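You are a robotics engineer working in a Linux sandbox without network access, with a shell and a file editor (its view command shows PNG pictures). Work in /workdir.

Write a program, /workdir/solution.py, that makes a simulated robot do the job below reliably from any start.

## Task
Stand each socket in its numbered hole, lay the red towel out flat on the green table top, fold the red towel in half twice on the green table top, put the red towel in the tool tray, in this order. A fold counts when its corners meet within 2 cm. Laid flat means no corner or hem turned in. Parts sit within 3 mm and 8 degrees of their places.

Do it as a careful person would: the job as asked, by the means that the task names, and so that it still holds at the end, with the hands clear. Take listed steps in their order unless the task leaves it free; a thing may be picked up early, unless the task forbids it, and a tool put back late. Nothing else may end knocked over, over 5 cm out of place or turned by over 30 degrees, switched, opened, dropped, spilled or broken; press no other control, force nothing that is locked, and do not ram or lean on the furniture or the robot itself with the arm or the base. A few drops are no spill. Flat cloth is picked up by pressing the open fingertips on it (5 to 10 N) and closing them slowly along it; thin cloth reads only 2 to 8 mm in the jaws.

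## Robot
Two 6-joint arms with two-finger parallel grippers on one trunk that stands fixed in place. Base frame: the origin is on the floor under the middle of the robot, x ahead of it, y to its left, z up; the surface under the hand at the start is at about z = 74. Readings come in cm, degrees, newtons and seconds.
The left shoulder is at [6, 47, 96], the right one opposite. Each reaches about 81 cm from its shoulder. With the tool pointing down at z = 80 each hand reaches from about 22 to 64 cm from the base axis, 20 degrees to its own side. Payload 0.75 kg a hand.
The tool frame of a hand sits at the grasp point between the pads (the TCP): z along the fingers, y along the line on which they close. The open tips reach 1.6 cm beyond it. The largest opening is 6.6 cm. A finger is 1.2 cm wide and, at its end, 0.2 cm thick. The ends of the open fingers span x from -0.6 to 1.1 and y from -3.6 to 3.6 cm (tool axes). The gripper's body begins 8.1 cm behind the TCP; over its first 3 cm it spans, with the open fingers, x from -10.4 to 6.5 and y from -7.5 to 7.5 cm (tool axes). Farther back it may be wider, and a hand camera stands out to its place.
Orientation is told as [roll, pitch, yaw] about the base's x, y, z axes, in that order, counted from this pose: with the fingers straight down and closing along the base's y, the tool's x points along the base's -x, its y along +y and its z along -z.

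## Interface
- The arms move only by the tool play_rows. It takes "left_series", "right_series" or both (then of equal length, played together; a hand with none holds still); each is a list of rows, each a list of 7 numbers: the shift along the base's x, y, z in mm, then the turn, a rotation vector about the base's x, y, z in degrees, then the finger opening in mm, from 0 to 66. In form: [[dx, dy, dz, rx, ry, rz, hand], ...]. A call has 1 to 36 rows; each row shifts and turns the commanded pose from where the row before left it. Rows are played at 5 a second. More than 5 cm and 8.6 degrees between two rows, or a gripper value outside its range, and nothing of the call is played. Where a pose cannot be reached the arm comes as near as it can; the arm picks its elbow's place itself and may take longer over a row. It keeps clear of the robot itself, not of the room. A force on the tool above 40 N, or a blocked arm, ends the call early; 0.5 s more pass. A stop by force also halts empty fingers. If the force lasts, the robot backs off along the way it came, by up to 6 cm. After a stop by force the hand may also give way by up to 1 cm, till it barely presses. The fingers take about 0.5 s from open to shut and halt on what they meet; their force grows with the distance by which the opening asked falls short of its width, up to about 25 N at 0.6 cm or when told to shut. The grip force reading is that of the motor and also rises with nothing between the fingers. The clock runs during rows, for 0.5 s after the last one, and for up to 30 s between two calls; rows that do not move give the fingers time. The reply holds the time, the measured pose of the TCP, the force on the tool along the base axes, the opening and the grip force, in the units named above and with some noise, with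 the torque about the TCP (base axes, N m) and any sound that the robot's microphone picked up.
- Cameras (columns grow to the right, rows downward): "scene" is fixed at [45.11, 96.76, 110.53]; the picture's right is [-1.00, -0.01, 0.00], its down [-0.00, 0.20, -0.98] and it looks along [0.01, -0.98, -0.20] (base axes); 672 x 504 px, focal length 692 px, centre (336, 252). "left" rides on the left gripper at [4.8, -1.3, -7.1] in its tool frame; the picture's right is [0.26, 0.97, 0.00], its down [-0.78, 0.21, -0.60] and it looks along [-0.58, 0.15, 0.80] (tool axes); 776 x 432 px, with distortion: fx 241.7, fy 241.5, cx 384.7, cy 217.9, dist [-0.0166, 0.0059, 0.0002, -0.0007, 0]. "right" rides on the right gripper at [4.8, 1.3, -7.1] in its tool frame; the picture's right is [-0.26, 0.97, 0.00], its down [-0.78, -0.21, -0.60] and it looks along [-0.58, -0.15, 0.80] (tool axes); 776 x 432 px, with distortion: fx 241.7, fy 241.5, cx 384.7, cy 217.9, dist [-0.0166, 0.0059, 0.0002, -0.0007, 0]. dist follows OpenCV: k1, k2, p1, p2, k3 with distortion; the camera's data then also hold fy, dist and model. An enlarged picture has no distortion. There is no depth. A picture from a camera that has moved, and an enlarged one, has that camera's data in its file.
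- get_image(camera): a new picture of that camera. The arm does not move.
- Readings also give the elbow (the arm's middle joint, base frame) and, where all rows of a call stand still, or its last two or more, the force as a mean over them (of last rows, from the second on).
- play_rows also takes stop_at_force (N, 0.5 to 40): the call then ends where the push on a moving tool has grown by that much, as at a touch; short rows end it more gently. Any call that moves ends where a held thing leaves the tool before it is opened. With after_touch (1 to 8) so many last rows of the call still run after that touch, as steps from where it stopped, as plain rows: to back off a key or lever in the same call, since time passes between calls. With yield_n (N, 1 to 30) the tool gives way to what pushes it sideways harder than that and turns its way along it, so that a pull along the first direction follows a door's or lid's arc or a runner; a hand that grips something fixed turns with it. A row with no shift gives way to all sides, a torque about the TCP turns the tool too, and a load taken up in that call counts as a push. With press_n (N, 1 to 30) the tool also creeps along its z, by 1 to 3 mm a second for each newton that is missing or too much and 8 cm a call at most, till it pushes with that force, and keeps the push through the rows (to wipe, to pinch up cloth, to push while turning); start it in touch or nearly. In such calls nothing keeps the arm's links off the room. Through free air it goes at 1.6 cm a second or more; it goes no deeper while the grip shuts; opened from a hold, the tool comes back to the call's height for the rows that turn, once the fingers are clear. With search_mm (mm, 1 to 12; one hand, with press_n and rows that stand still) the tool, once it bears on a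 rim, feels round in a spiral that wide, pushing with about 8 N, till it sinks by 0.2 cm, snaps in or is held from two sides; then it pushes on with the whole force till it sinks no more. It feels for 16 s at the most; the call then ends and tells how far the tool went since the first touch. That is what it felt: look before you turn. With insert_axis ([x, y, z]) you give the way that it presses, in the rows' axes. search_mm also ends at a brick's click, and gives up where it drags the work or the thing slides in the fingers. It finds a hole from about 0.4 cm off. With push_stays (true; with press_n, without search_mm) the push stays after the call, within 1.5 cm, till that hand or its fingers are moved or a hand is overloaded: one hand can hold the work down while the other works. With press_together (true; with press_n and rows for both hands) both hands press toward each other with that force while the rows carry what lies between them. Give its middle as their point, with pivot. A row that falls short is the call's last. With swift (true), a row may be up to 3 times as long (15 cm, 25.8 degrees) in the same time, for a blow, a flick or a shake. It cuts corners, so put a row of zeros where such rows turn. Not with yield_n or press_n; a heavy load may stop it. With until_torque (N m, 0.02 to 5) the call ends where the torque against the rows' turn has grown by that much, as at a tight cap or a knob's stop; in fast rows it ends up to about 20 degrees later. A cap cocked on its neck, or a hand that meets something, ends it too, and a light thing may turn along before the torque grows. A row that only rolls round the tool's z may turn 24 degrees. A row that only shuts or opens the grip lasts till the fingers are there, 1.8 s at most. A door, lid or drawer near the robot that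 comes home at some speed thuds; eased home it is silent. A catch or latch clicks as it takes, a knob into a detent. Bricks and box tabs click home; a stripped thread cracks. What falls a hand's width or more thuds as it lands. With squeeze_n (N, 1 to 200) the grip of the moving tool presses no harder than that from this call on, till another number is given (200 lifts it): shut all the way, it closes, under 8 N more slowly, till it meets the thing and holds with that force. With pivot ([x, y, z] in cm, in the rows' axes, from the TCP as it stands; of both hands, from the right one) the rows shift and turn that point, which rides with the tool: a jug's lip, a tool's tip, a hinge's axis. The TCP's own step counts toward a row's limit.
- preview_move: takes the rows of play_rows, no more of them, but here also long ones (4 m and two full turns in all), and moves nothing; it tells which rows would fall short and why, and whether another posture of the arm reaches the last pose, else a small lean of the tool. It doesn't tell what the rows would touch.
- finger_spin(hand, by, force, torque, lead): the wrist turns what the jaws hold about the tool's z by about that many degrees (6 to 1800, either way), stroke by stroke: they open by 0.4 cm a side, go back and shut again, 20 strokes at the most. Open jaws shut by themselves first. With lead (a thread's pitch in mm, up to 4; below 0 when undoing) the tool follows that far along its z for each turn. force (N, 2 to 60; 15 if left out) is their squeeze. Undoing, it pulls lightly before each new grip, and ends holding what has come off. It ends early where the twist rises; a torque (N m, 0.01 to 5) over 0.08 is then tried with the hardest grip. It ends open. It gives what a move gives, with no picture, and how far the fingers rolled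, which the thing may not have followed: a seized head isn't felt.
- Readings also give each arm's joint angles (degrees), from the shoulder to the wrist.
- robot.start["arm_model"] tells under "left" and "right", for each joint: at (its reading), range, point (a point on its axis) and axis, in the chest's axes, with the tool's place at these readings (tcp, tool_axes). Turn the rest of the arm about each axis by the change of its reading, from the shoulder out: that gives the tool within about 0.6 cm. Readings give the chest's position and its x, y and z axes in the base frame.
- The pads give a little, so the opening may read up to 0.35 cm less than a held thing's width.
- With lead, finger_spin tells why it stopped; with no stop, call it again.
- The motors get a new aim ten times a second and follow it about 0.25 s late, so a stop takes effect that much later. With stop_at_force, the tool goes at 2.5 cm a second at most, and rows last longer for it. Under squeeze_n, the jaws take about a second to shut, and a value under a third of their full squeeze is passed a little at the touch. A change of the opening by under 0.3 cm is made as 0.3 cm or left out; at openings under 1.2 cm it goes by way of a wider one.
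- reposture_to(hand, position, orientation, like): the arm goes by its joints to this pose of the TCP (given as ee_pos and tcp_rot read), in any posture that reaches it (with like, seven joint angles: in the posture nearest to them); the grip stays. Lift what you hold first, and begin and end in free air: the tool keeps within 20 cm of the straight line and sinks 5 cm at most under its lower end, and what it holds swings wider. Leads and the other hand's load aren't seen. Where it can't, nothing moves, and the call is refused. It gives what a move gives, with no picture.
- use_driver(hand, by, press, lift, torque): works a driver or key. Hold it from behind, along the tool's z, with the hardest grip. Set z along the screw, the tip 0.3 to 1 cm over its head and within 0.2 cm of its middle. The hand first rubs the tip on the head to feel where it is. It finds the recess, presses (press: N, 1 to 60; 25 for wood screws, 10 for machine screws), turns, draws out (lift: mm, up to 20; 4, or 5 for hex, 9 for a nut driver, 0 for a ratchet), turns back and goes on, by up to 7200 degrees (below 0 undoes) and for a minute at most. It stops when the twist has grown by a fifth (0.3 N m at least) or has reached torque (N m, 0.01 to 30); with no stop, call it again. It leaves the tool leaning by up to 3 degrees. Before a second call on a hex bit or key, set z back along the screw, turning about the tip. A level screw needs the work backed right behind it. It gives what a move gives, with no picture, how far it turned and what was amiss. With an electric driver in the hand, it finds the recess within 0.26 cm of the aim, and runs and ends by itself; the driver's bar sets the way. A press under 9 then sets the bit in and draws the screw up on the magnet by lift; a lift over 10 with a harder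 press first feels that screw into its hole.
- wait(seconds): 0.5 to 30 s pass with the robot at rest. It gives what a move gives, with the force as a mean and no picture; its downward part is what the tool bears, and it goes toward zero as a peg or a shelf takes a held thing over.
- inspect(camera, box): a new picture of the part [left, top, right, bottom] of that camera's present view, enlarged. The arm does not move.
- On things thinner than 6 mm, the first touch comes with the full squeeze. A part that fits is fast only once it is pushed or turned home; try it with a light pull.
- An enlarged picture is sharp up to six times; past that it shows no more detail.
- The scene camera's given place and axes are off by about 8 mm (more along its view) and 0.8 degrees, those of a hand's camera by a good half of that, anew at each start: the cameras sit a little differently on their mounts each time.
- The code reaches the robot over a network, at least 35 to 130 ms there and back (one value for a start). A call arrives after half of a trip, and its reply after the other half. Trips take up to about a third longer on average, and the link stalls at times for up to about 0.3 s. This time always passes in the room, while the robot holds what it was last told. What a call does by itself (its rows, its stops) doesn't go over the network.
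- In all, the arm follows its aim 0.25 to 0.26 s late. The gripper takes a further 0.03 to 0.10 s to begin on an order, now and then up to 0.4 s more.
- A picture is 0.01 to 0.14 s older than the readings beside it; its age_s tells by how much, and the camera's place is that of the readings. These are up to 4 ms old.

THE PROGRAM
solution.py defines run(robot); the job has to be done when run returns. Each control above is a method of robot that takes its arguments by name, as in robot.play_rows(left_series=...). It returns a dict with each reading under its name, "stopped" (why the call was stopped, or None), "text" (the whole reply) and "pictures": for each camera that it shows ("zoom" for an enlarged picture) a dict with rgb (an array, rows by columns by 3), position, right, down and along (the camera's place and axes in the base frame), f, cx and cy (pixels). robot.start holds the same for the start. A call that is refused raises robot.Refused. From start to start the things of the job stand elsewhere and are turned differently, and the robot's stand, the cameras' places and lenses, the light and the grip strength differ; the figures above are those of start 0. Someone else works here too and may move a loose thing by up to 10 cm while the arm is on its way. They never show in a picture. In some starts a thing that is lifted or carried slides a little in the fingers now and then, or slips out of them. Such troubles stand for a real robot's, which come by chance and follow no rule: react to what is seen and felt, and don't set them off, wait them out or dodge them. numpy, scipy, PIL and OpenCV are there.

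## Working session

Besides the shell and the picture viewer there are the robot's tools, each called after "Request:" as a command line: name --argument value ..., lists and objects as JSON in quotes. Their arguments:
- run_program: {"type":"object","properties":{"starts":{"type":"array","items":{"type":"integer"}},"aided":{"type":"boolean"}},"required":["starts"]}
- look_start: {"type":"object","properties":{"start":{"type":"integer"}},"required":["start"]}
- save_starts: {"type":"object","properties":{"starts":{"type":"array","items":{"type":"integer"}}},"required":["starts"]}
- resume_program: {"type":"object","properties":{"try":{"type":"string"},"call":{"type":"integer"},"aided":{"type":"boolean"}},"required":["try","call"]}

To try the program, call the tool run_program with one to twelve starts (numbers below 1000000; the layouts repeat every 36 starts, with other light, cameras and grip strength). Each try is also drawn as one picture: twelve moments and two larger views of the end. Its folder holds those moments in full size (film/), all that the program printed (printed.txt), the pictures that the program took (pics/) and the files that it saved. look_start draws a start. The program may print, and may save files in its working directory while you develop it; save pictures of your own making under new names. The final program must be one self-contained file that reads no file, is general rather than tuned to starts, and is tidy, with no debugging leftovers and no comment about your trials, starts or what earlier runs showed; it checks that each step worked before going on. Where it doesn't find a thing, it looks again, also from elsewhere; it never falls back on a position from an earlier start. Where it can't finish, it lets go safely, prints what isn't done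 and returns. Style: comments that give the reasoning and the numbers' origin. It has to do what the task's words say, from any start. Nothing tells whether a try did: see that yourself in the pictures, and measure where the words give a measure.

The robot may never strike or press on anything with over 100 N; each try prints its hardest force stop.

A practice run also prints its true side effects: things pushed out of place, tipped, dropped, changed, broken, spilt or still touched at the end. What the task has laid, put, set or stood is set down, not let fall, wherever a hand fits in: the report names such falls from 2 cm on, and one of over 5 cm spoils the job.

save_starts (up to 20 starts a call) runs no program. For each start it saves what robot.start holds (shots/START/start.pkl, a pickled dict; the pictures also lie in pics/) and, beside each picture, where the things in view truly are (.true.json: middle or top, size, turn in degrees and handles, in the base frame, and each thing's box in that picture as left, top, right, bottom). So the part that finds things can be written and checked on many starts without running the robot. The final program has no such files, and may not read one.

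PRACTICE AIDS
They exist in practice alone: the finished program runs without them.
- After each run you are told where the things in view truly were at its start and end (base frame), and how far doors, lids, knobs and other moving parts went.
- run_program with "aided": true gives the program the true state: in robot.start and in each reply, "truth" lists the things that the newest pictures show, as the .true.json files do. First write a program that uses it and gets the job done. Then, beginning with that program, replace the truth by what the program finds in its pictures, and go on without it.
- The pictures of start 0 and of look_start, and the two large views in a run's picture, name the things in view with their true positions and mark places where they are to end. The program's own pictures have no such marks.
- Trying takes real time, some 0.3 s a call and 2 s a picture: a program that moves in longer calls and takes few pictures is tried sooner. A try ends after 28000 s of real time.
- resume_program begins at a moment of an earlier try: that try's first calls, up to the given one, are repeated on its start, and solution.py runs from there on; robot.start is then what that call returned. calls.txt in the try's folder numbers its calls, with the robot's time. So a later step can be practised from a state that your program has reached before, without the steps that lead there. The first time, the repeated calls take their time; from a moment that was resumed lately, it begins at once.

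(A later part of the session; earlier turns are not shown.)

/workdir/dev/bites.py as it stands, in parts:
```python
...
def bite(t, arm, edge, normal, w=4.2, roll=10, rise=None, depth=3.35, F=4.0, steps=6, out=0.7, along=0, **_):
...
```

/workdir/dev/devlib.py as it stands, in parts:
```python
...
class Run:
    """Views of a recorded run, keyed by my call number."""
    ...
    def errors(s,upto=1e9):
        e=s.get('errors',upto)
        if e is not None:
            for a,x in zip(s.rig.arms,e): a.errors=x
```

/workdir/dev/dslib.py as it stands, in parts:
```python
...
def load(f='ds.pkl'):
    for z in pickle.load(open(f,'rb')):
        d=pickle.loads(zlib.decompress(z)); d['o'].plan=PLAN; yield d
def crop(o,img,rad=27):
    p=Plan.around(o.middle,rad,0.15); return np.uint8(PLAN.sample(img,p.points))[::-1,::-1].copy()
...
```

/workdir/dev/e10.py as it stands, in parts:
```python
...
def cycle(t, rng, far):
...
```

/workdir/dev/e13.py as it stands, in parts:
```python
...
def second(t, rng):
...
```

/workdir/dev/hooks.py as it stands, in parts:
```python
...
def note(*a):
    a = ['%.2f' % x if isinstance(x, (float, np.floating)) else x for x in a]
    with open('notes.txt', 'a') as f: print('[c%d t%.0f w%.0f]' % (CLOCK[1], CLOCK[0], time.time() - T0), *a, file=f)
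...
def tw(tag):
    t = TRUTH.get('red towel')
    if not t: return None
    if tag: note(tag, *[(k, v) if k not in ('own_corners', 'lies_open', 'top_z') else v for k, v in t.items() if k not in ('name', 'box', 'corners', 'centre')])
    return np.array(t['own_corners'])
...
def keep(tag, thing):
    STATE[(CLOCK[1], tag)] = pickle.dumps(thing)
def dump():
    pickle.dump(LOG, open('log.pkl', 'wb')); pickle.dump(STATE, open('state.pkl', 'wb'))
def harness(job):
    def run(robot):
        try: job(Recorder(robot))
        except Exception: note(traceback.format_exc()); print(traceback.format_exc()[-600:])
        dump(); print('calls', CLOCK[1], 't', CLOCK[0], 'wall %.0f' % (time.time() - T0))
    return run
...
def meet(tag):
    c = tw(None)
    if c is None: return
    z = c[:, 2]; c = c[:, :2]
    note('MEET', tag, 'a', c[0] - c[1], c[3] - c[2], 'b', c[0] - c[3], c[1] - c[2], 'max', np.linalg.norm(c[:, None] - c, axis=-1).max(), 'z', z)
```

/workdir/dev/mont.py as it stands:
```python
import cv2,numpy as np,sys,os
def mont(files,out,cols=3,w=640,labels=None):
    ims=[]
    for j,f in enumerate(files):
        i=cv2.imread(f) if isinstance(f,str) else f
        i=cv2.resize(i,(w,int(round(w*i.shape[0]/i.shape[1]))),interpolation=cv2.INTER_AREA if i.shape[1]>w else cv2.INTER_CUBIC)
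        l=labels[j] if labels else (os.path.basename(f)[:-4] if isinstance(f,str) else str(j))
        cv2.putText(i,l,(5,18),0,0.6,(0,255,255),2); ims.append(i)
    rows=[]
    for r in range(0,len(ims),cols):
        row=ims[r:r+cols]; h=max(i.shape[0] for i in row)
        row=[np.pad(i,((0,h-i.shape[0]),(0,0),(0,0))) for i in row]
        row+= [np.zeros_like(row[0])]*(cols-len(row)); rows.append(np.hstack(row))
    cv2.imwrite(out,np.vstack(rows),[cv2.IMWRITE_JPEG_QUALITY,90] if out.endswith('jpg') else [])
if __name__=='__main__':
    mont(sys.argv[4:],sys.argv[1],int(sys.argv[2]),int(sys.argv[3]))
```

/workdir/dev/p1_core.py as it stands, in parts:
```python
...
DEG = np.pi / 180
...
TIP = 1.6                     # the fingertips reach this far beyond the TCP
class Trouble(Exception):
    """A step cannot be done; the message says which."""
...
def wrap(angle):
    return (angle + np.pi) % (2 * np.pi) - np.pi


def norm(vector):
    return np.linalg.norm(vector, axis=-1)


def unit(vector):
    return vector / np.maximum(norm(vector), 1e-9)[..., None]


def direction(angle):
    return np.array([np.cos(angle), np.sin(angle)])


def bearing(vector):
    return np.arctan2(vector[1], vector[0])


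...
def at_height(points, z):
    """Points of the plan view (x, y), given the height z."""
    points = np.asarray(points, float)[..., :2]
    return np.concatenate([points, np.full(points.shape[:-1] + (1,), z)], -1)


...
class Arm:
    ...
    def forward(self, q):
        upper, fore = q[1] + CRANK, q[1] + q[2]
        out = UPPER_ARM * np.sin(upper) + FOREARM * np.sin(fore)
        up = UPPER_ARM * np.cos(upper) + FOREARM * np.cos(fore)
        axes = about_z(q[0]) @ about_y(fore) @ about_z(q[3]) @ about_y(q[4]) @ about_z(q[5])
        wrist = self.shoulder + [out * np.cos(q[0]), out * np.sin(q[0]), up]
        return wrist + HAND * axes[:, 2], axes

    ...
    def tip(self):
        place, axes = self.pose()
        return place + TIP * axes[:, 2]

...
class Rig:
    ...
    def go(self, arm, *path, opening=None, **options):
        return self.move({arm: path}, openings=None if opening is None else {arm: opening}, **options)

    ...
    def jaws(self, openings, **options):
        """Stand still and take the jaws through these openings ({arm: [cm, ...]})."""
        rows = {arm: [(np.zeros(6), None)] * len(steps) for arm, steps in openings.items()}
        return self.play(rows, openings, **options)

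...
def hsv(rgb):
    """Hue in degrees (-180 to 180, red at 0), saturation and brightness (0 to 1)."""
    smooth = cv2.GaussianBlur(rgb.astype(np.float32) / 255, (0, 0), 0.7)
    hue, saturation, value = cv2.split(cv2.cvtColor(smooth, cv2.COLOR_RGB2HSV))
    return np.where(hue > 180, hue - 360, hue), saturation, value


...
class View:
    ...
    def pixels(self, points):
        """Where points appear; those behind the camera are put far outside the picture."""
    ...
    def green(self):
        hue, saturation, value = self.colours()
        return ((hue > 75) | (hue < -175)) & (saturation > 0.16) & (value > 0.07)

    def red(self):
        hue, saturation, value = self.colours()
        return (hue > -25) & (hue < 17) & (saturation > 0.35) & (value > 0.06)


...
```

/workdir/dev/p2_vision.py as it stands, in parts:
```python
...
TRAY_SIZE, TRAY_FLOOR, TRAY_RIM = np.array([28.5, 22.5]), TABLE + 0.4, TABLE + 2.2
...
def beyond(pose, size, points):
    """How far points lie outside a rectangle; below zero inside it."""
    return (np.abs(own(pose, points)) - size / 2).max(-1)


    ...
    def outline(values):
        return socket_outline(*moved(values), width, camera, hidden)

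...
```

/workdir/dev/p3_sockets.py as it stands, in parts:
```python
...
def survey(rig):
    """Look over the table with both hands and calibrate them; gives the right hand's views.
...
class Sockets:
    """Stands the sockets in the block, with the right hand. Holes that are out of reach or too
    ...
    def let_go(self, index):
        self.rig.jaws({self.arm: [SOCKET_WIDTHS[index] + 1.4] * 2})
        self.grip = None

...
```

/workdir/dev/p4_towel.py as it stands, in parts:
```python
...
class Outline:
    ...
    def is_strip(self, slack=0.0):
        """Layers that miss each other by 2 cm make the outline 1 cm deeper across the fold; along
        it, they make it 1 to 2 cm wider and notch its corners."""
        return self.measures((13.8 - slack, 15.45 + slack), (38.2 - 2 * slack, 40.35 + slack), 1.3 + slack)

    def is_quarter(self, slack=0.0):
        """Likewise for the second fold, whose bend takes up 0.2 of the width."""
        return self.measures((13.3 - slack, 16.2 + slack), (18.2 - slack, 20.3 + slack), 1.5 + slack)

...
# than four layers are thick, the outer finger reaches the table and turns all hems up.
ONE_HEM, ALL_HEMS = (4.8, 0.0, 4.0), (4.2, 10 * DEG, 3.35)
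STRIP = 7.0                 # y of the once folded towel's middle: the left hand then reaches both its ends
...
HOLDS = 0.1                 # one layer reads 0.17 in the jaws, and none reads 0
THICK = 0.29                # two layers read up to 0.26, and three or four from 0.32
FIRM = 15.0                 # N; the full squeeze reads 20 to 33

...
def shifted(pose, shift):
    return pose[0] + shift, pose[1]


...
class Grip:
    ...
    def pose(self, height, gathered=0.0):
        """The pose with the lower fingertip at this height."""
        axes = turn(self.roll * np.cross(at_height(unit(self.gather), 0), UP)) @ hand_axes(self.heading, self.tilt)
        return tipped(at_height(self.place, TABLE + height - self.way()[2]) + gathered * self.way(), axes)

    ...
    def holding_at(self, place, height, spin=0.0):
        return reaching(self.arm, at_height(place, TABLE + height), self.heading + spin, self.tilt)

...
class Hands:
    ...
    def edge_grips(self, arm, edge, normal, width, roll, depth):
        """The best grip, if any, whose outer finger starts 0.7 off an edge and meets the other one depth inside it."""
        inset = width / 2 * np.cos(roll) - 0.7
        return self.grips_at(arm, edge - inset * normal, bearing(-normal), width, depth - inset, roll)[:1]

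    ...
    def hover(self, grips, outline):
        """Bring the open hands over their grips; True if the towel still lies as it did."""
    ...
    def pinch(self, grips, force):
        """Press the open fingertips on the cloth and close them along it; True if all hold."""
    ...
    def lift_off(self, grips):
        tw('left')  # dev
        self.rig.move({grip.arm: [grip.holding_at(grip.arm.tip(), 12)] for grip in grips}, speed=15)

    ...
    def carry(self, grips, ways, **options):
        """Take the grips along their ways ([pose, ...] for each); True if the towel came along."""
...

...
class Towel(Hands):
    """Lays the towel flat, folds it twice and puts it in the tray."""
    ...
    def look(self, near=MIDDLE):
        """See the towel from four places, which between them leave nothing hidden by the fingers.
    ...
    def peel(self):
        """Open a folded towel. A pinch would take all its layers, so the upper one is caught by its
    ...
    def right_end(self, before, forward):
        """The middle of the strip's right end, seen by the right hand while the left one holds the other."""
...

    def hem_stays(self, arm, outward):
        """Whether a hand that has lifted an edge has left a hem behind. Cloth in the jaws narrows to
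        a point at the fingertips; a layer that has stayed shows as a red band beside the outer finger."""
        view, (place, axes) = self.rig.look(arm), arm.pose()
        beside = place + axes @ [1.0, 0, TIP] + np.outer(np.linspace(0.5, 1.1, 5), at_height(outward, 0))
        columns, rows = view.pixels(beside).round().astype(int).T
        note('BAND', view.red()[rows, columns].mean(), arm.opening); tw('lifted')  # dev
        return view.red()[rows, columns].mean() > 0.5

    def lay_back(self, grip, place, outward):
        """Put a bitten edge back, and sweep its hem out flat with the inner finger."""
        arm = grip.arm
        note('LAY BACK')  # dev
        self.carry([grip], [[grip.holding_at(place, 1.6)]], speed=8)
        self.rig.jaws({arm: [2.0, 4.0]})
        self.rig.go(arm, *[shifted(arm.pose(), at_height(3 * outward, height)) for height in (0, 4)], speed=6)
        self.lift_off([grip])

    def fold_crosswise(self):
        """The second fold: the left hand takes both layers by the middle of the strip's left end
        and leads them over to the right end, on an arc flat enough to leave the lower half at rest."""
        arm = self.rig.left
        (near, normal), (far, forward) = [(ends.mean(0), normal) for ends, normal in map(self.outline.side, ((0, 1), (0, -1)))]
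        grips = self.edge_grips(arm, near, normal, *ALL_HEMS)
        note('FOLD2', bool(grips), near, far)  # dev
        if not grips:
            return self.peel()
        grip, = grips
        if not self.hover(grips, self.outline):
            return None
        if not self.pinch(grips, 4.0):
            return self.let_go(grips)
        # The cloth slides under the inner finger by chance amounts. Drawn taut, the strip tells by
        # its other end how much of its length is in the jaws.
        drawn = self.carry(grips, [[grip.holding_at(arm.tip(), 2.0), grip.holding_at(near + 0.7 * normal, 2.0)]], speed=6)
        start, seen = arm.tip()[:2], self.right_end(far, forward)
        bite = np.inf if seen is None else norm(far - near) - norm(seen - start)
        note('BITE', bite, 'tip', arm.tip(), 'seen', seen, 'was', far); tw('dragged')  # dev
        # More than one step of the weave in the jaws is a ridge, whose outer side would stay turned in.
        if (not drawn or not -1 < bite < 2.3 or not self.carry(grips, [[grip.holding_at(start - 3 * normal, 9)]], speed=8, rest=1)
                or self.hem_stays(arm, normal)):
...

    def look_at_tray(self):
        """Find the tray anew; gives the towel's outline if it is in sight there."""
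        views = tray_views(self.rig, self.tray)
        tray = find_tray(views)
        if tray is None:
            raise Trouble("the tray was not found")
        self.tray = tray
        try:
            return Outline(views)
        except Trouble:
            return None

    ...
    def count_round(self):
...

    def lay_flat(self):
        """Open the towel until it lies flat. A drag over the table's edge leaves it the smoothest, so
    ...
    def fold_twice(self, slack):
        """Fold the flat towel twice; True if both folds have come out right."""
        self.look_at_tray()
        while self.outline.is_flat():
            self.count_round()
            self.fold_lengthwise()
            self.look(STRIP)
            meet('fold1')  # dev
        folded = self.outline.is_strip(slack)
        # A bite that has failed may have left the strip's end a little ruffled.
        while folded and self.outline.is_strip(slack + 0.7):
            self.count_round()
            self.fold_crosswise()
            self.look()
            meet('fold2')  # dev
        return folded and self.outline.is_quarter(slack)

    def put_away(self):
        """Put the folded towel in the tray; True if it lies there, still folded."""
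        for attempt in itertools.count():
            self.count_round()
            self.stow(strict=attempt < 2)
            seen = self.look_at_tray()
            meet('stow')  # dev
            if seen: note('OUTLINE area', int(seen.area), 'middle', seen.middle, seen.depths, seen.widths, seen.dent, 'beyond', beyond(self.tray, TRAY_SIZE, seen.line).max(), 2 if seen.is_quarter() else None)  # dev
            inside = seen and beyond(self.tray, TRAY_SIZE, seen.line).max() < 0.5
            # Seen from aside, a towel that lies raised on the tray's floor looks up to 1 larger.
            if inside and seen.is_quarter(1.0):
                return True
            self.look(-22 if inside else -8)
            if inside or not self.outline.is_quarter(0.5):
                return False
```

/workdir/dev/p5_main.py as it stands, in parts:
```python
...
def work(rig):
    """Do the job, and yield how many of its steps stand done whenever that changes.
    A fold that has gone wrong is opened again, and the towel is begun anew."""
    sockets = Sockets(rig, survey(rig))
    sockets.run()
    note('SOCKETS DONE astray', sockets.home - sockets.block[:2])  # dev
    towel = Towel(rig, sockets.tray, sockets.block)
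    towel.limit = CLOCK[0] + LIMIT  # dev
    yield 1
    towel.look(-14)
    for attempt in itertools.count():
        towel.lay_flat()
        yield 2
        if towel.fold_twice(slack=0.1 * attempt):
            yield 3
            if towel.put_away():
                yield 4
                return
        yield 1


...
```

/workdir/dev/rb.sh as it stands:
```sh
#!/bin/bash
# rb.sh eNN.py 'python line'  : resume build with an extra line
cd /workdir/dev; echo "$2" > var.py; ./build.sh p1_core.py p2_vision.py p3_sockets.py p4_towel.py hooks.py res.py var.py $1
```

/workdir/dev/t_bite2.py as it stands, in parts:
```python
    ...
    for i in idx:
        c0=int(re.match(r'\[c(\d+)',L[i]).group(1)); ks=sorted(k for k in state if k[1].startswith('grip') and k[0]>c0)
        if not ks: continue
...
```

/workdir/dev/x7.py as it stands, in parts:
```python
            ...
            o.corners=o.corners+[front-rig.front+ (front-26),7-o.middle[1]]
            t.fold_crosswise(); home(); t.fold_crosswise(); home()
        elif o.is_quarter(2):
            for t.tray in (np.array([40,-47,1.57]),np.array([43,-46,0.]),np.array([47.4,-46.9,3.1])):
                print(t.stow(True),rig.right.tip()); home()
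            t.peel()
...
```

Request:
resume_program --try "042_start140" --call 349 --aided true

```text
start 140: the program ran to its end; ended at 582 s after 27 calls; force stops 0; side effects: none; picture: runs/048_start140/film.png
truly, at the start (base frame, cm): socket block middle [71.6, -46.9, 75.3], turned 38.0 degrees; thirteen millimetre socket middle [45.3, -53.3, 76.3], turned -91.0 degrees; seventeen millimetre socket middle [35.1, -37.6, 76.3], turned -91.0 degrees; nineteen millimetre socket middle [40.5, -45.7, 76.3], turned -91.0 degrees; twenty-two millimetre socket middle [34.8, -53.1, 76.3], turned -91.0 degrees; twenty-seven millimetre socket middle [45.6, -38.3, 76.3], turned -91.0 degrees; red towel middle [46.9, -18.4, 75.8], its own corners [[41.9, -17.7, 74.1], [43.7, -30.7, 77.6], [51.8, -27.4, 74.1], [52.9, -7.7, 74.1]], 29% lying open; green table top top [60.0, 7.7, 74.0], turned 90.0 degrees; tray top [40.4, -46.2, 74.4], turned -91.0 degrees; tool tray middle [40.4, -46.2, 75.1], turned -91.0 degrees
truly, at the end (base frame, cm): socket block middle [63.2, -46.4, 75.3], turned 36.0 degrees; thirteen millimetre socket middle [55.0, -51.6, 76.9], turned -120.0 degrees; seventeen millimetre socket middle [58.3, -49.1, 76.9], turned -164.0 degrees; nineteen millimetre socket middle [62.0, -46.5, 76.9], turned -52.0 degrees; twenty-two millimetre socket middle [65.8, -43.6, 76.9], turned -22.0 degrees; twenty-seven millimetre socket middle [70.0, -40.6, 76.9], turned -133.0 degrees; red towel middle [38.0, -36.1, 75.4], its own corners [[35.7, -55.9, 74.5], [27.5, -41.6, 77.6], [28.4, -24.6, 74.3], [29.0, -24.3, 74.1]], 39% lying open; green table top top [60.0, 7.7, 74.0], turned 90.0 degrees; tray top [40.4, -46.2, 74.4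], turned -91.0 degrees; tool tray middle [40.4, -46.2, 75.1], turned -91.0 degrees; folded blue t-shirt middle [45.9, 60.3, 76.9], turned -89.0 degrees; folded blue t-shirt middle [47.6, 60.8, 74.9], turned -91.0 degrees
0.72
 PINCH [0.28, 0.28] 0.22 z 0.28 BAND 0.80 0.22 z[1, 0, 0, 0] 32.3

calls 27 t 582.4 wall 161
```

```bash
cd /workdir/dev && ./rb.sh 'bites.py e28.py' 'V=[dict(w=5.6,roll=6,depth=4.7,F=8,go=2)]'
```

```text
2446 lines
```

Request:
resume_program --try "042_start140" --call 349 --aided true

```text
start 140: the program ran to its end; ended at 572 s after 26 calls; force stops 0; side effects: none; picture: runs/049_start140/film.png
truly, at the start (base frame, cm): socket block middle [71.6, -46.9, 75.3], turned 38.0 degrees; thirteen millimetre socket middle [45.3, -53.3, 76.3], turned -91.0 degrees; seventeen millimetre socket middle [35.1, -37.6, 76.3], turned -91.0 degrees; nineteen millimetre socket middle [40.5, -45.7, 76.3], turned -91.0 degrees; twenty-two millimetre socket middle [34.8, -53.1, 76.3], turned -91.0 degrees; twenty-seven millimetre socket middle [45.6, -38.3, 76.3], turned -91.0 degrees; red towel middle [46.9, -18.4, 75.8], its own corners [[41.9, -17.7, 74.1], [43.7, -30.7, 77.6], [51.8, -27.4, 74.1], [52.9, -7.7, 74.1]], 29% lying open; green table top top [60.0, 7.7, 74.0], turned 90.0 degrees; tray top [40.4, -46.2, 74.4], turned -91.0 degrees; tool tray middle [40.4, -46.2, 75.1], turned -91.0 degrees
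truly, at the end (base frame, cm): socket block middle [63.2, -46.4, 75.3], turned 36.0 degrees; thirteen millimetre socket middle [55.0, -51.6, 76.9], turned -120.0 degrees; seventeen millimetre socket middle [58.3, -49.1, 76.9], turned -164.0 degrees; nineteen millimetre socket middle [62.0, -46.5, 76.9], turned -52.0 degrees; twenty-two millimetre socket middle [65.8, -43.6, 76.9], turned -22.0 degrees; twenty-seven millimetre socket middle [70.0, -40.6, 76.9], turned -133.0 degrees; red towel middle [39.7, -49.2, 74.8], its own corners [[33.7, -58.9, 74.9], [33.8, -59.0, 74.7], [33.9, -59.2, 74.6], [34.8, -58.6, 74.5]], 26% lying open; green table top top [60.0, 7.7, 74.0], turned 90.0 degrees; tray top [40.4, -46.2, 74.4], turned -91.0 degrees; tool tray middle [40.4, -46.2, 75.1], turned -91.0 degrees; folded blue t-shirt middle [45.9, 60.3, 76.9], turned -89.0 degrees; folded blue t-shirt middle [47.6, 60.8, 74.9], turned -91.0 degrees
0.72
 PINCH [0.81] 0.64 z 0.16 BAND 0.80 0.62 z[10, 10, 7, 4] 1.14

calls 26 t 572.1 wall 125
```

```bash
cd /workdir && for r in 049 046 044; do grep -E "BAND" runs/${r}_start140/notes.txt | cut -c1-60; ls runs/${r}_start140/pics | grep png | tr '\n' ' '; echo; done; cat dev/t_pic.py
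```

```text
[c15 t551 w58] BAND 0.80 0.62
397_left.png 398_right.png 400_left.png 401_right.png 403_right.png 410_right.png 418_right.png 420_right.png 422_right.png 
[c16 t552 w65] BAND 1.00 0.31
[c36 t584 w170] BAND 1.00 0.31
[c56 t611 w259] BAND 0.40 0.34
[c76 t639 w343] BAND 0.60 0.31
[c96 t666 w413] BAND 0.20 0.36
397_left.png 398_right.png 400_left.png 401_right.png 403_right.png 411_right.png 418_left.png 419_right.png 421_left.png 422_right.png 424_right.png 432_right.png 439_left.png 440_right.png 442_left.png 443_right.png 445_right.png 453_right.png 460_left.png 461_right.png 463_left.png 464_right.png 466_right.png 474_right.png 480_left.png 481_right.png 483_left.png 484_right.png 487_right.png 495_right.png 502_right.png 504_right.png 506_right.png 
[c16 t551 w59] BAND 0.00 0.34
[c36 t578 w125] BAND 1.00 0.31
[c56 t604 w192] BAND 0.00 0.39
397_left.png 398_right.png 400_left.png 401_right.png 403_right.png 411_right.png 418_left.png 419_right.png 421_left.png 422_right.png 424_right.png 432_right.png 439_left.png 440_right.png 442_left.png 443_right.png 445_right.png 453_right.png 
# usage: t_pic.py COLS W run:call[,call] ...  raw pictures at these get_image calls (or ranges a-b); env CROP=l,t,r,b
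from t_out import *
ims=[];lab=[]; cols=int(sys.argv[1]); W=int(sys.argv[2])
for a in sys.argv[3:]:
    n,cs=a.split(':'); n=n.replace('_','_start'); r=Run(n); sel=[]
    for c in cs.split(','):
        if '-' in c: lo,hi=map(int,c.split('-')); sel+=[k for k in r.files if lo<=k<=hi]
        else: sel.append(next(k for k in r.files if k>=int(c)))
    for c in sel:
        im=cv2.imread(r.files[c])
        if os.environ.get('CROP'): l,t,rr,b=map(int,os.environ['CROP'].split(',')); im=im[t:b,l:rr]
        elif im.shape[1]!=776: im=cv2.resize(im[100:100+374],(776,432))
        ims.append(im.copy()); lab.append('%s c%d %s'%(n.replace('start',''),c,r.log[c][1]['camera']))
mont(ims,'/workdir/v/a.jpg',cols,W,lab)
```

```bash
cd /workdir && python3 -c "
from PIL import Image
fs=['049_start140/pics/410']+['046_start140/pics/%d'%k for k in (411,453,474,495)]+['044_start140/pics/411']
o=Image.new('RGB',(1500,700))
for i,f in enumerate(fs): o.paste(Image.open('runs/'+f+'_right.png').convert('RGB').crop((250,60,550,270)).resize((500,350)),(i%3*500,i//3*350))
o.save('v/a.jpg',quality=88)"
```

```text
(no output)
```

View /workdir/v/a.jpg

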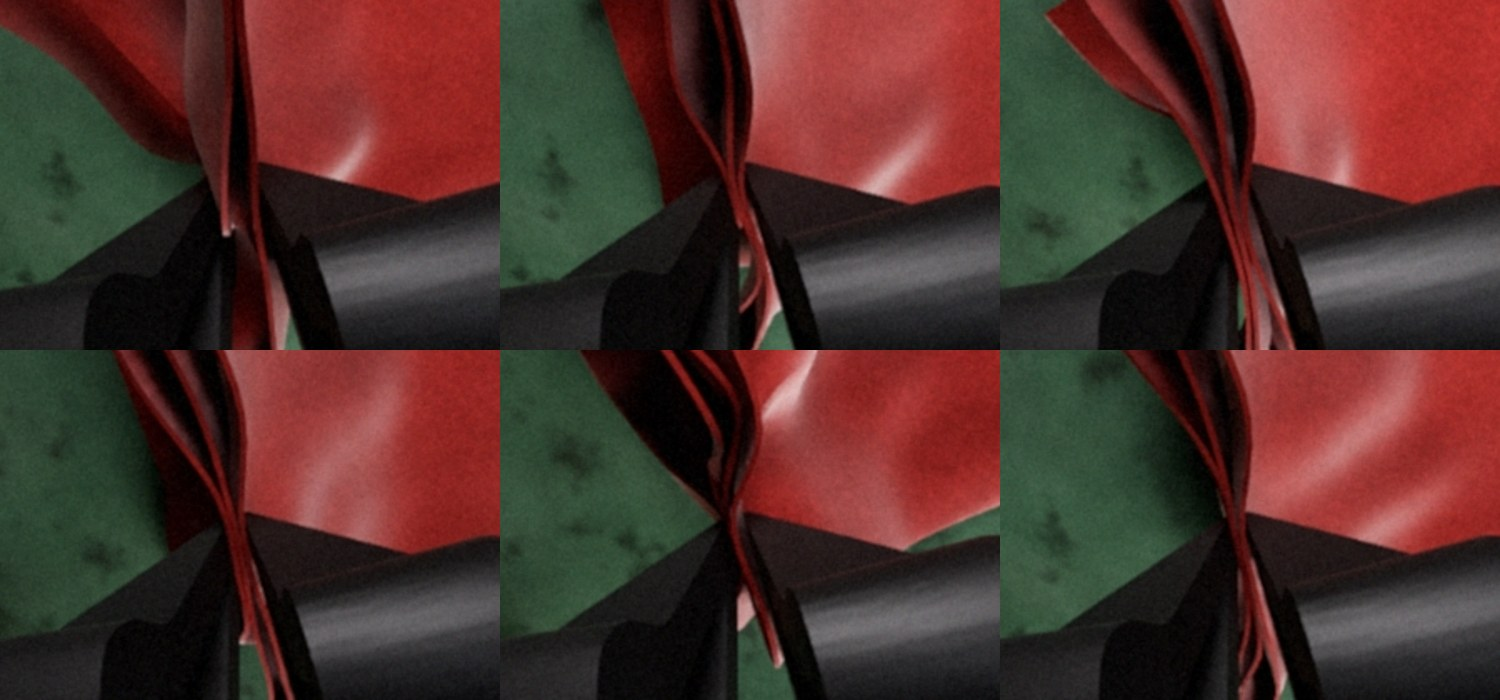

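```bash
cd /workdir/dev && sed -n 449,459p p1_core.py && sed -n '/^class Run/,$p' devlib.py | head -60 && grep -n "def unhidden" -A12 p2_vision.py
```

```text
    def colours(self):
        return hsv(self.rgb * self.arm.balance)

    def green(self):
        hue, saturation, value = self.colours()
        return ((hue > 75) | (hue < -175)) & (saturation > 0.16) & (value > 0.07)

    def red(self):
        hue, saturation, value = self.colours()
        return (hue > -25) & (hue < 17) & (saturation > 0.35) & (value > 0.06)

class Run:
    """Views of a recorded run, keyed by my call number."""
    def __init__(s,name,core=None):
        import p1_core as C
        d='/workdir/runs/'+name; s.d=d
        s.log=pickle.load(open(d+'/log.pkl','rb')); s.state={k:v for k,v in pickle.load(open(d+'/state.pkl','rb')).items()}
        st=s.log[0][2]
        if 'arm_model' not in st or len(st.get('pictures',{}))<3: st=pickle.loads([v for k,v in s.state.items() if k[1]=='start'][0])
        s.rig=C.Rig(Fake(st)); s.V={}; s.truth={}; s.pose={}; T={t['name']:t for t in st.get('truth',[])}
        fs=sorted((f for f in glob.glob(d+'/pics/*.png') if '/000_' not in f),key=lambda f:int(os.path.basename(f).split('_')[0]))
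        n=sum(1 for x in s.log[1:] if x[0] in('get_image','inspect')); fs=fs[len(fs)-n:]; s.files={}
        for c,(n,a,r) in enumerate(s.log):
            if c==0: continue
            T=dict(T); T.update({t['name']:t for t in r.get('truth',[])}); s.truth[c]=T
            if n in('get_image','inspect'):
                f=fs[len(s.files)]; s.files[c]=f
                if a['camera']!='scene': s.V[c]=C.View(loadpic(f),getattr(s.rig,a['camera']))
            elif 'left_ee_pos' in r:
                for arm in s.rig.arms: arm.take(r)
        s.errors()
    def get(s,tag,upto=1e9):
        k=[k for k in s.state if k[1]==tag and k[0]<=upto]
        return pickle.loads(s.state[max(k)]) if k else None
    def errors(s,upto=1e9):
        e=s.get('errors',upto)
        if e is not None:
            for a,x in zip(s.rig.arms,e): a.errors=x
96:def unhidden(view):
97-    """The pixels of a view that its own fingers leave free."""
98-    place, axes = view.arm.forward(view.read + view.arm.errors[:6])
99-    camera, camera_axes = view.pose()
100-    free = np.ones(view.rgb.shape[:2], np.uint8)
101-    for side in (-1, 1):
102-        points = place + ((FINGER + [0, view.opening / 2, 0]) * [1, side, 1]) @ axes.T
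103-        # The fingers begin beside the lens; what lies there is drawn as if a cm in front of it.
104-        points += np.outer(np.maximum(1 - (points - camera) @ camera_axes[:, 2], 0), camera_axes[:, 2])
105-        cv2.fillConvexPoly(free, cv2.convexHull(view.pixels(points).astype(np.int32)), 0)
106-    return free > 0
107-
108-
```

```bash
cd /workdir/dev && cat > t_band.py <<'E'
# band check on all 'BAND' pictures: python3 t_band.py GLOB.. (caches in band.pkl)
import sys,glob,os,re
from t_out import *
S=pickle.load(open('band.pkl','rb')) if os.path.exists('band.pkl') else {}
for g in sys.argv[1:]:
  for p in sorted(glob.glob('/workdir/runs/'+g)):
    L=open(p+'/notes.txt').read().split('\n'); idx=[i for i,l in enumerate(L) if '] BAND' in l]
    if not idx: continue
    n=os.path.basename(p); r=Run(n)
    for i in idx:
        c=int(re.match(r'\[c(\d+)',L[i]).group(1)); v=r.V[c]; l=L[i+1]; cs=np.array(eval(l[l.index('[['):l.index(']]')+2]))
        place,axes=v.arm.forward(v.read+v.arm.errors[:6]); near=np.linalg.norm(cs[:,:2]-place[:2],axis=1)<14
        side=np.sign(axes[1,1]*v.arm.side)
        pts=np.array([[place+axes@[x,side*y,TIP] for y in np.arange(0,2.51,0.1)] for x in np.arange(-1.0,2.51,0.1)])
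        px=v.pixels(pts.reshape(-1,3)).reshape(*pts.shape[:2],2).astype(np.float32)
        S[n,c]=dict(im=cv2.remap(np.float32(v.rgb*v.arm.balance),px[...,0],px[...,1],cv2.INTER_LINEAR),z=cs[near,2].min()-74,band=float(L[i].split()[4]),o=v.opening)
pickle.dump(S,open('band.pkl','wb'))
ks=sorted(S,key=lambda k:S[k]['z']); W=14
o=np.zeros((((len(ks)-1)//W+1)*165,W*108,3),np.uint8)
for i,k in enumerate(ks):
    s=S[k]; im=cv2.resize(np.uint8(np.clip(s['im']/255,0,1)**0.6*255)[::-1,:,::-1],None,fx=4,fy=4,interpolation=cv2.INTER_NEAREST)
    y,x=i//W*165,i%W*108; o[y+18:y+162,x:x+104]=im; cv2.putText(o,'%.1f %.1f %.2f'%(s['z'],s['band'],s['o']),(x,y+14),0,0.42,(255,255,255),1)
cv2.imwrite('/workdir/v/a.jpg',o); print(len(ks))
E
python3 t_band.py '042_*' '04[3-69]_*'
```

```text
40
```

View /workdir/v/a.jpg

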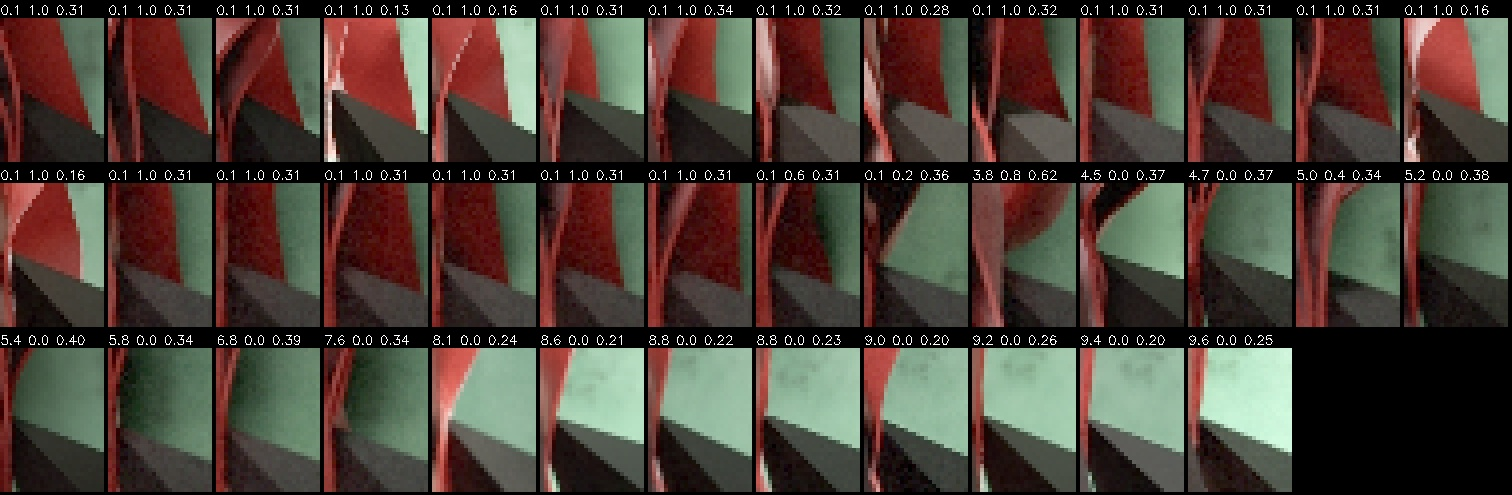

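```bash
cd /workdir/dev && python3 - <<'E'
import pickle,numpy as np
from p1_core import hsv
S=pickle.load(open('band.pkl','rb'))
for k in sorted(S,key=lambda k:S[k]['z']):
    h,s,v=hsv(S[k]['im'][10:19,8:13]); red=((h>-25)&(h<17)&(s>0.35)&(v>0.06)); g=((h>75)|(h<-175))&(s>0.16)&(v>0.07)
    print('%.0f:%d/%d'%(S[k]['z'],red.sum(),g.sum()),end=' ')
E
echo; grep -E "OUTLINE|MEET fold2" ../runs/042_start141/notes.txt | sed -n 11,14p | cut -c1-170;  grep -h -A1 "MEET fold2" ../runs/04[2]_*/notes.txt >/dev/null; grep -h -B2 "MEET fold2" ../runs/042_*/notes.txt ../runs/036_*/notes.txt | grep -E "OUTLINE|MEET" | paste - - | grep -E "area (2|30)" | sed -E 's/.*area ([0-9]+) middle \[[^]]*\] (.*)\t.*MEET fold2 (a.*) max ([0-9.]+).*/\1 \2 \4   \3/' | cut -c1-170
```

```text
0:25/0 0:23/0 0:23/0 0:28/0 0:26/13 0:13/6 0:13/0 0:21/0 0:23/0 0:21/0 0:31/0 0:32/0 0:29/0 0:22/0 0:22/0 0:33/0 0:33/0 0:36/0 0:32/0 0:33/0 0:40/0 0:28/0 0:0/34 4:5/22 4:0/22 5:0/12 5:0/31 5:0/15 5:0/25 6:0/31 7:0/32 8:0/33 8:0/22 9:0/32 9:0/35 9:0/31 9:0/36 9:0/37 9:0/22 10:0/41 
[c395 t606 w1775] OUTLINE area 1151 middle [42.81  2.03] [29.26 29.3 ] [39.67 38.97] 0.27 0
[c423 t659 w1924] OUTLINE area 578 middle [36.51  7.06] [14.75 15.02] [39.86 38.88] 1.29 1
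[c448 t701 w2046] OUTLINE area 301 middle [37.99 -3.97] [14.65 15.65] [20.31 19.52] 0.91 None
[c448 t701 w2046] MEET fold2 a [-0.8 -0.1] [-0.7 -0.9] b [-0.9  0.8] [-0.8  0. ] max 1.60 z [74.5 74.1 75.2 74.4]
289 [14.88 14.53] [19.45 19.94] 0.35 2 1.20   a [-0.5  0.2] [-0.1 -1.2] b [-0.5  0.2] [-0.1 -1.2]
292 [14.83 14.7 ] [20.14 19.53] 0.38 2 1.00   a [-0.4 -0.7] [-0.6 -0.5] b [-0.2 -0.1] [-0.4  0.1]
293 [14.95 14.65] [19.82 19.85] 0.32 2 1.42   a [-0.3  0.2] [-1. -1.] b [-0.1  0.1] [-0.8 -1.1]
291 [14.82 14.72] [20.17 19.47] 0.42 2 1.08   a [0.6 0.9] [0.3 0.4] b [0.6 0. ] [ 0.3 -0.5]
294 [15.03 14.64] [19.82 19.77] 0.38 2 0.81   a [-0.3 -0.1] [-0.7 -0.3] b [0.1 0.6] [-0.3  0.4]
289 [14.75 14.82] [19.64 19.62] 0.35 2 0.72   a [ 0.6 -0.1] [0.4 0.2] b [0.2 0.2] [0.  0.5]
301 [14.65 15.65] [20.31 19.52] 0.91 None 1.60   a [-0.8 -0.1] [-0.7 -0.9] b [-0.9  0.8] [-0.8  0. ]
295 [14.79 15.09] [19.86 19.66] 0.41 2 1.84   a [-0.3 -0.1] [-1.2 -1.1] b [-0.4  0.2] [-1.3 -0.8]
294 [14.91 14.87] [19.82 19.78] 0.39 2 1.75   a [0.7 0.1] [ 0.6 -1.1] b [-0.2  1.6] [-0.3  0.4]
293 [14.68 15.1 ] [19.49 19.87] 0.34 2 1.00   a [-0.2  0.6] [-0.3 -0.4] b [0.2 0. ] [ 0.1 -1. ]
290 [15.15 14.78] [19.6  19.58] 0.86 2 1.44   a [-0.3  1.2] [-0.5 -0.6] b [1.  0.6] [ 0.8 -1.2]
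295 [15.12 14.62] [19.77 20.01] 0.58 2 1.30   a [-0.9 -0.1] [-0.5 -0.1] b [ 0.4 -0.2] [ 0.8 -0.2]
293 [14.94 14.8 ] [19.65 19.84] 0.24 2 1.25   a [-0.2  0.3] [-0.6 -0.2] b [ 0.9 -0.3] [ 0.5 -0.8]
295 [15.16 15.11] [19.28 20.01] 0.42 2 1.03   a [-0.4  0.1] [-0.3 -0.3] b [ 0.4 -0.5] [ 0.5 -0.9]
294 [14.88 14.91] [19.7  19.87] 0.42 2 1.58   a [-0.8  0.8] [-0.4 -0.4] b [ 0.1 -0.3] [ 0.5 -1.5]
289 [14.95 14.87] [19.09 19.8 ] 0.38 2 1.24   a [0.5 0.3] [ 0.7 -0.6] b [-0.7  0.6] [-0.5 -0.3]
288 [14.62 14.87] [19.47 19.69] 0.53 2 1.70   a [-0.3  0.8] [-0.2 -0.6] b [ 0.  -0.3] [ 0.1 -1.7]
```

```bash
cd /workdir/dev && python3 - <<'E'
s=open('p4_towel.py').read()
a=s.index("    def hem_stays(self"); b=s.index("    def look_at_tray")
new='''    def hem_stays(self, arm, outward):
        """Whether a hand that has lifted an edge has left a hem behind. Cloth in the jaws narrows to
        a point at the fingertips; a layer that has stayed shows red right beside the outer finger."""
        view, (place, axes) = self.rig.look(arm), arm.pose()
        beside = [place + axes @ [x, 0, TIP] + at_height(out * outward, 0) for x in np.linspace(0, 0.8, 9) for out in (0.8, 1.0, 1.2)]
        columns, rows = view.pixels(np.array(beside)).round().astype(int).T
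        note('BAND', view.red()[rows, columns].sum() - view.green()[rows, columns].sum(), arm.opening); tw('lifted')  # dev
        return view.red()[rows, columns].sum() >= view.green()[rows, columns].sum()

    def lay_back(self, grip, place, outward):
        """Put a bitten edge back, and sweep its hem out flat with the inner finger."""
        arm = grip.arm
        note('LAY BACK')  # dev
        self.carry([grip], [[grip.holding_at(place, 1.6)]], speed=8)
        self.rig.jaws({arm: [2.0, 4.0]})
        self.rig.go(arm, *[shifted(arm.pose(), at_height(3 * outward, height)) for height in (0, 4)], speed=6)
        self.lift_off([grip])

    def lift_hems(self, arm, facing, bite):
        """Bite the middle of a side and lift it; gives the grip if all hems have come along, else lets go."""
        ends, normal = self.outline.side(facing)
        edge = ends.mean(0)
        grips = self.edge_grips(arm, edge, normal, *bite[:3])
        note('FOLD2' if arm is self.rig.left else 'STOW', bool(grips), edge, 'kind', bite[0], round(bite[1] / DEG), bite[3])  # dev
        if not grips:
            return self.peel()
        grip, = grips
        if not self.hover(grips, self.outline):
            return None
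        if not self.pinch(grips, bite[3]):
            return self.let_go(grips)
        lifted = self.carry(grips, [[grip.holding_at(arm.tip(), 2.5), grip.holding_at(edge - 3 * normal, 6.5)]], speed=7, rest=1)
        return self.lay_back(grip, edge - 1.2 * normal, normal) if not lifted or self.hem_stays(arm, normal) else grip

    def fold_crosswise(self, bite):
        """The second fold: the left hand takes both layers by the middle of the strip's left end
        and leads them over to the right end, on an arc flat enough to leave the lower half at rest."""
        arm = self.rig.left
        (near, normal), (far, forward) = [(ends.mean(0), normal) for ends, normal in map(self.outline.side, ((0, 1), (0, -1)))]
        grip = self.lift_hems(arm, normal, bite)
        if not grip:
            return None
        # The cloth slides under the inner finger by chance amounts. Drawn taut, the strip tells by
        # its other end how much of its length is in the jaws.
        drawn = self.carry([grip], [[grip.holding_at(near - 1.5 * normal, 2.2), grip.holding_at(near + 0.7 * normal, 2.0)]], speed=6)
        start, seen = arm.tip()[:2], self.right_end(far, forward)
        held = np.inf if seen is None else norm(far - near) - norm(seen - start)
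        note('BITE', held, 'tip', arm.tip(), 'seen', seen, 'was', far); tw('dragged')  # dev
        # More than one step of the weave in the jaws is a ridge, whose outer side would stay turned in.
        if not drawn or not -1 < held < 2.3:
            return self.lay_back(grip, start, normal)
        # The hand goes 1.2 past the end. That draws the lower half along a little, and the bend comes
        # out tight, with the hems level: a slack bend leaves the upper half short.
        end = seen + (1.2 - held) * unit(seen - start) - [0.2, 0]
        radius = norm(end - start) / 2
        arc = [grip.holding_at(start + share * (end - start), height) for share, height in (
            (0.08, 9), (0.25, 0.65 * radius), (0.5, 0.85 * radius), (0.75, 0.55 * radius), (0.9, 5.5), (0.97, 3.2))]
        if self.carry([grip], [arc], speed=8):
            self.carry([grip], [[grip.holding_at(end, 1.6)]], speed=4, rest=1)
        note('ARC', arm.tip(), end, np.arccos(-arm.pose()[1][2, 2]) / DEG); tw('down')  # dev
        return self.let_go([grip])

    # ------------------------------------------------------------ into the tray

    def stow(self, bite):
        """Take the folded towel by its four hems, which face the tray, and draw it in over the rim;
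        True if it has come so far. The jaws keep the hems together: drawn by its bend, the towel
        would unroll by a step of the weave, and a hem left out would be turned under at the rim."""
        rig, arm = self.rig, self.rig.right
        toward = max(direction(self.tray[2] + np.arange(4) * np.pi / 2).T, key=lambda way: -way[1])
        normal = self.outline.side(toward)[1]
        grip = self.lift_hems(arm, normal, bite)
        if not grip:
            return False
        grip.tilt, start, spin = 0, arm.tip()[:2], wrap(bearing(toward) - bearing(normal))
        # The towel's middle trails 8.3 behind the fingertips, and the hand is 7.5 wide to each side.
        end = np.maximum(self.tray[:2] + 8.3 * toward, [0, rig.wall + 8.5])
        run = (end - start) @ toward
        # It comes in line with the tray in the first half of the way, and trails straight in the second.
        way = [grip.holding_at(end - short * run * toward + aside * (start - end + run * toward), height, (1 - aside) * spin)
               for short, aside, height in ((0.9, 0.7, 5), (0.62, 0.05, 5.5), (0.3, 0, 5.5), (0.05, 0, 4.2), (0, 0, 2.2))]
        self.carry([grip], [way], speed=7, rest=1)
        note('STOWED', arm.tip(), arm.opening); rig.look(arm); tw('down')  # dev
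        self.let_go([grip])
        return True

'''
s=s[:a]+new+s[b:]
s=s.replace("""        folded = self.outline.is_strip(slack)
        # A bite that has failed may have left the strip's end a little ruffled.
        while folded and self.outline.is_strip(slack + 0.7):
            self.count_round()
            self.fold_crosswise()
            self.look()
""","""        folded, bites = self.outline.is_strip(slack), itertools.cycle(TWO_HEMS)
        # A bite that has failed may have left the strip's end a little ruffled.
        while folded and self.outline.is_strip(slack + 0.7):
            self.count_round()
            self.fold_crosswise(next(bites))
            self.look(self.outline.middle[1] - 5)
""")
a=s.index("        for attempt in itertools.count():\n            self.count_round()\n            self.stow(")
s=s[:a]+'''        for bite in itertools.cycle(FOUR_HEMS):
            self.count_round()
            if self.stow(bite):
                seen = self.look_at_tray()
                meet('stow')  # dev
                if seen: note('OUTLINE area', int(seen.area), 'middle', seen.middle, seen.depths, seen.widths, seen.dent, 'beyond', beyond(self.tray, TRAY_SIZE, seen.line).max(), 2 if seen.is_quarter() else None)  # dev
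                # Seen from aside, a towel that lies raised on the tray's floor looks up to 1 larger.
                if seen and beyond(self.tray, TRAY_SIZE, seen.line).max() < 0.5 and seen.is_quarter(1.0):
                    return True
                self.look(-22)
                return False
            self.look(self.outline.middle[1])
            meet('stow')  # dev
            if not self.outline.is_quarter(0.5):
                return False
'''
s=s.replace("ONE_HEM, ALL_HEMS = (4.8, 0.0, 4.0), (4.2, 10 * DEG, 3.35)","""ONE_HEM = (4.8, 0.0, 4.0)
TWO_HEMS = ((4.2, 6 * DEG, 3.35, 9.0), (4.2, 10 * DEG, 3.35, 4.0), (3.6, 12 * DEG, 2.8, 8.0))
FOUR_HEMS = ((5.6, 6 * DEG, 4.7, 8.0), (4.2, 7 * DEG, 3.35, 9.0), (4.9, 7 * DEG, 4.05, 8.0))""")
s=s.replace("THICK = 0.29                # two layers read up to 0.26, and three or four from 0.32\n","")
s=s.replace("(18.2 - slack, 20.3 + slack)","(18.2 - slack, 20.5 + slack)")
open('p4_towel.py','w').write(s)
E
cat > e29.py <<'E'
from p5_main import *  # dev
from hooks import *  # dev

LIMIT = 430
KINDS = [(4.2, 7 * DEG, 3.35, 9.0), (5.6, 6 * DEG, 4.7, 8.0), (4.9, 7 * DEG, 4.05, 8.0), (4.2, 10 * DEG, 3.35, 4.0), (6.4, 6 * DEG, 5.5, 8.0)]
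def work(rig):
    sockets = Sockets(rig, survey(rig)); sockets.run()
    note('SOCKETS DONE astray', sockets.home - sockets.block[:2])
    t = Towel(rig, sockets.tray, sockets.block); t.limit = CLOCK[0] + LIMIT
    yield 1
    t.look(-14); t.lay_flat(); t.limit = CLOCK[0] + 200
    if not t.fold_twice(0.5): raise Trouble('fold')
    k = int(CLOCK[1]) % 3
    for i in range(3):
        kind = KINDS[(k + i) % 3]
        ends, normal = t.outline.side((0, -1)); edge = ends.mean(0)
        grip = t.lift_hems(rig.right, normal, kind)
        if grip:
            t.carry([grip], [[grip.holding_at(edge - 0.5 * normal, 4.5), grip.holding_at(edge + 1.5 * normal, 2.2)]], speed=7, rest=1); t.let_go([grip])
        t.look(t.outline.middle[1]); meet('trial')
        if not t.outline.is_quarter(2): raise Trouble('spoilt')
    t.limit = CLOCK[0] + 60
    yield 4 if t.put_away() else 3
whole = run
def job(robot):
    keep('start', robot.start)
    whole(robot)
run = harness(job)
E
sed -i 's/t.fold_crosswise()/t.fold_crosswise(TWO_HEMS[0])/g; s/t.stow(True)/t.stow(FOUR_HEMS[0])/' x7.py; timeout 500 python3 x7.py 036_start131 2>&1 | cut -c1-160 | grep -v "^--" | head -22; ./build.sh p1_core.py p2_vision.py p3_sockets.py p4_towel.py hooks.py p5_main.py e29.py
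```

```text
FOLD2 True [37.1 26.7] kind 4.20 6 9.00
pinch ('left', 0, 0, 0.25, 0.25, 25) 9.00 [(0.25, 25)]
LAY BACK
FOLD2 True [37.1 26.7] kind 4.20 6 9.00
pinch ('left', 0, 0, 0.25, 0.25, 25) 9.00 [(0.25, 25)]
look [ 0.  0. -1.] [ 35.1 -12.6 107.7] [ 36.7 -12.7] gap 24.00187181276702
BITE 1.30 tip [37.1 27.4 76. ] seen [ 36.7 -10.7] was [ 36.7 -12.7]
ARC [ 36.5 -10.6  75.6] [ 36.5 -10.6] 17.50
STOW True [37.2 -8.5] kind 5.60 6 8.00
pinch ('right', 0, 0, 0.25, 0.25, 25) 8.00 [(0.25, 25)]
STOWED [ 40.  -55.1  76.2] 0.25
True [ 40.  -55.1  86. ]
STOW True [37.2 -8.5] kind 5.60 6 8.00
pinch ('right', 0, 0, 0.25, 0.25, 25) 8.00 [(0.25, 25)]
STOWED [ 43.  -54.3  76.2] 0.25
True [ 43.  -54.3  86. ]
STOW True [37.2 -8.5] kind 5.60 6 8.00
pinch ('right', 0, 0, 0.25, 0.25, 25) 8.00 [(0.25, 25)]
STOWED [ 47.1 -55.1  76.2] 0.25
True [ 47.1 -55.1  86. ]
PEEL right [ 0 -1] [32.7 -8.5]
pinch ('right', 0, 0, 0.25, 0.25, 25) 4.00 [(0.25, 25)]
2457 lines
```

```bash
cd /workdir/dev && cat t_o2.py | head -30; python3 t_o2.py 6 042_136:170-560 2>&1 | tail -2
```

```text
# usage: t_o2.py COLS run:call[,call..] ...   (outline at or after the call)
from t_out import *
ims=[];lab=[]; cols=int(sys.argv[1]); rad=float(os.environ.get('RAD',27))
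for a in sys.argv[2:]:
    n,cs=a.split(':'); n=n.replace('_','_start'); r=Run(n); O=outlines(r)
    if '-' in cs: lo,hi=map(int,cs.split('-')); sel=[x for x in O if lo<=x[0]<=hi]
    else: sel=[next(x for x in O if x[0]>=int(c)) for c in cs.split(',')]
    for c,views in sel:
        o=Outline(views); im,px=top(views,o.middle,rad,cell=rad/270)
        if not os.environ.get('NOLINE'): cv2.polylines(im,[px(o.line)],True,(255,255,255),1)
        t=r.truth[c].get('red towel')
        if t:
            for i,p in enumerate(t['own_corners']):
                q=tuple(int(a) for a in px(p)); cv2.circle(im,q,3,(255,255,0),-1); cv2.putText(im,str(i),(q[0]+4,q[1]+7),0,0.7,(255,255,0),2)
        ims.append(im); lab.append('%s c%d a%d'%(n.replace('start',''),c,o.area))
mont(ims,'/workdir/v/a.jpg',cols,min(540,1600//cols),lab)
```

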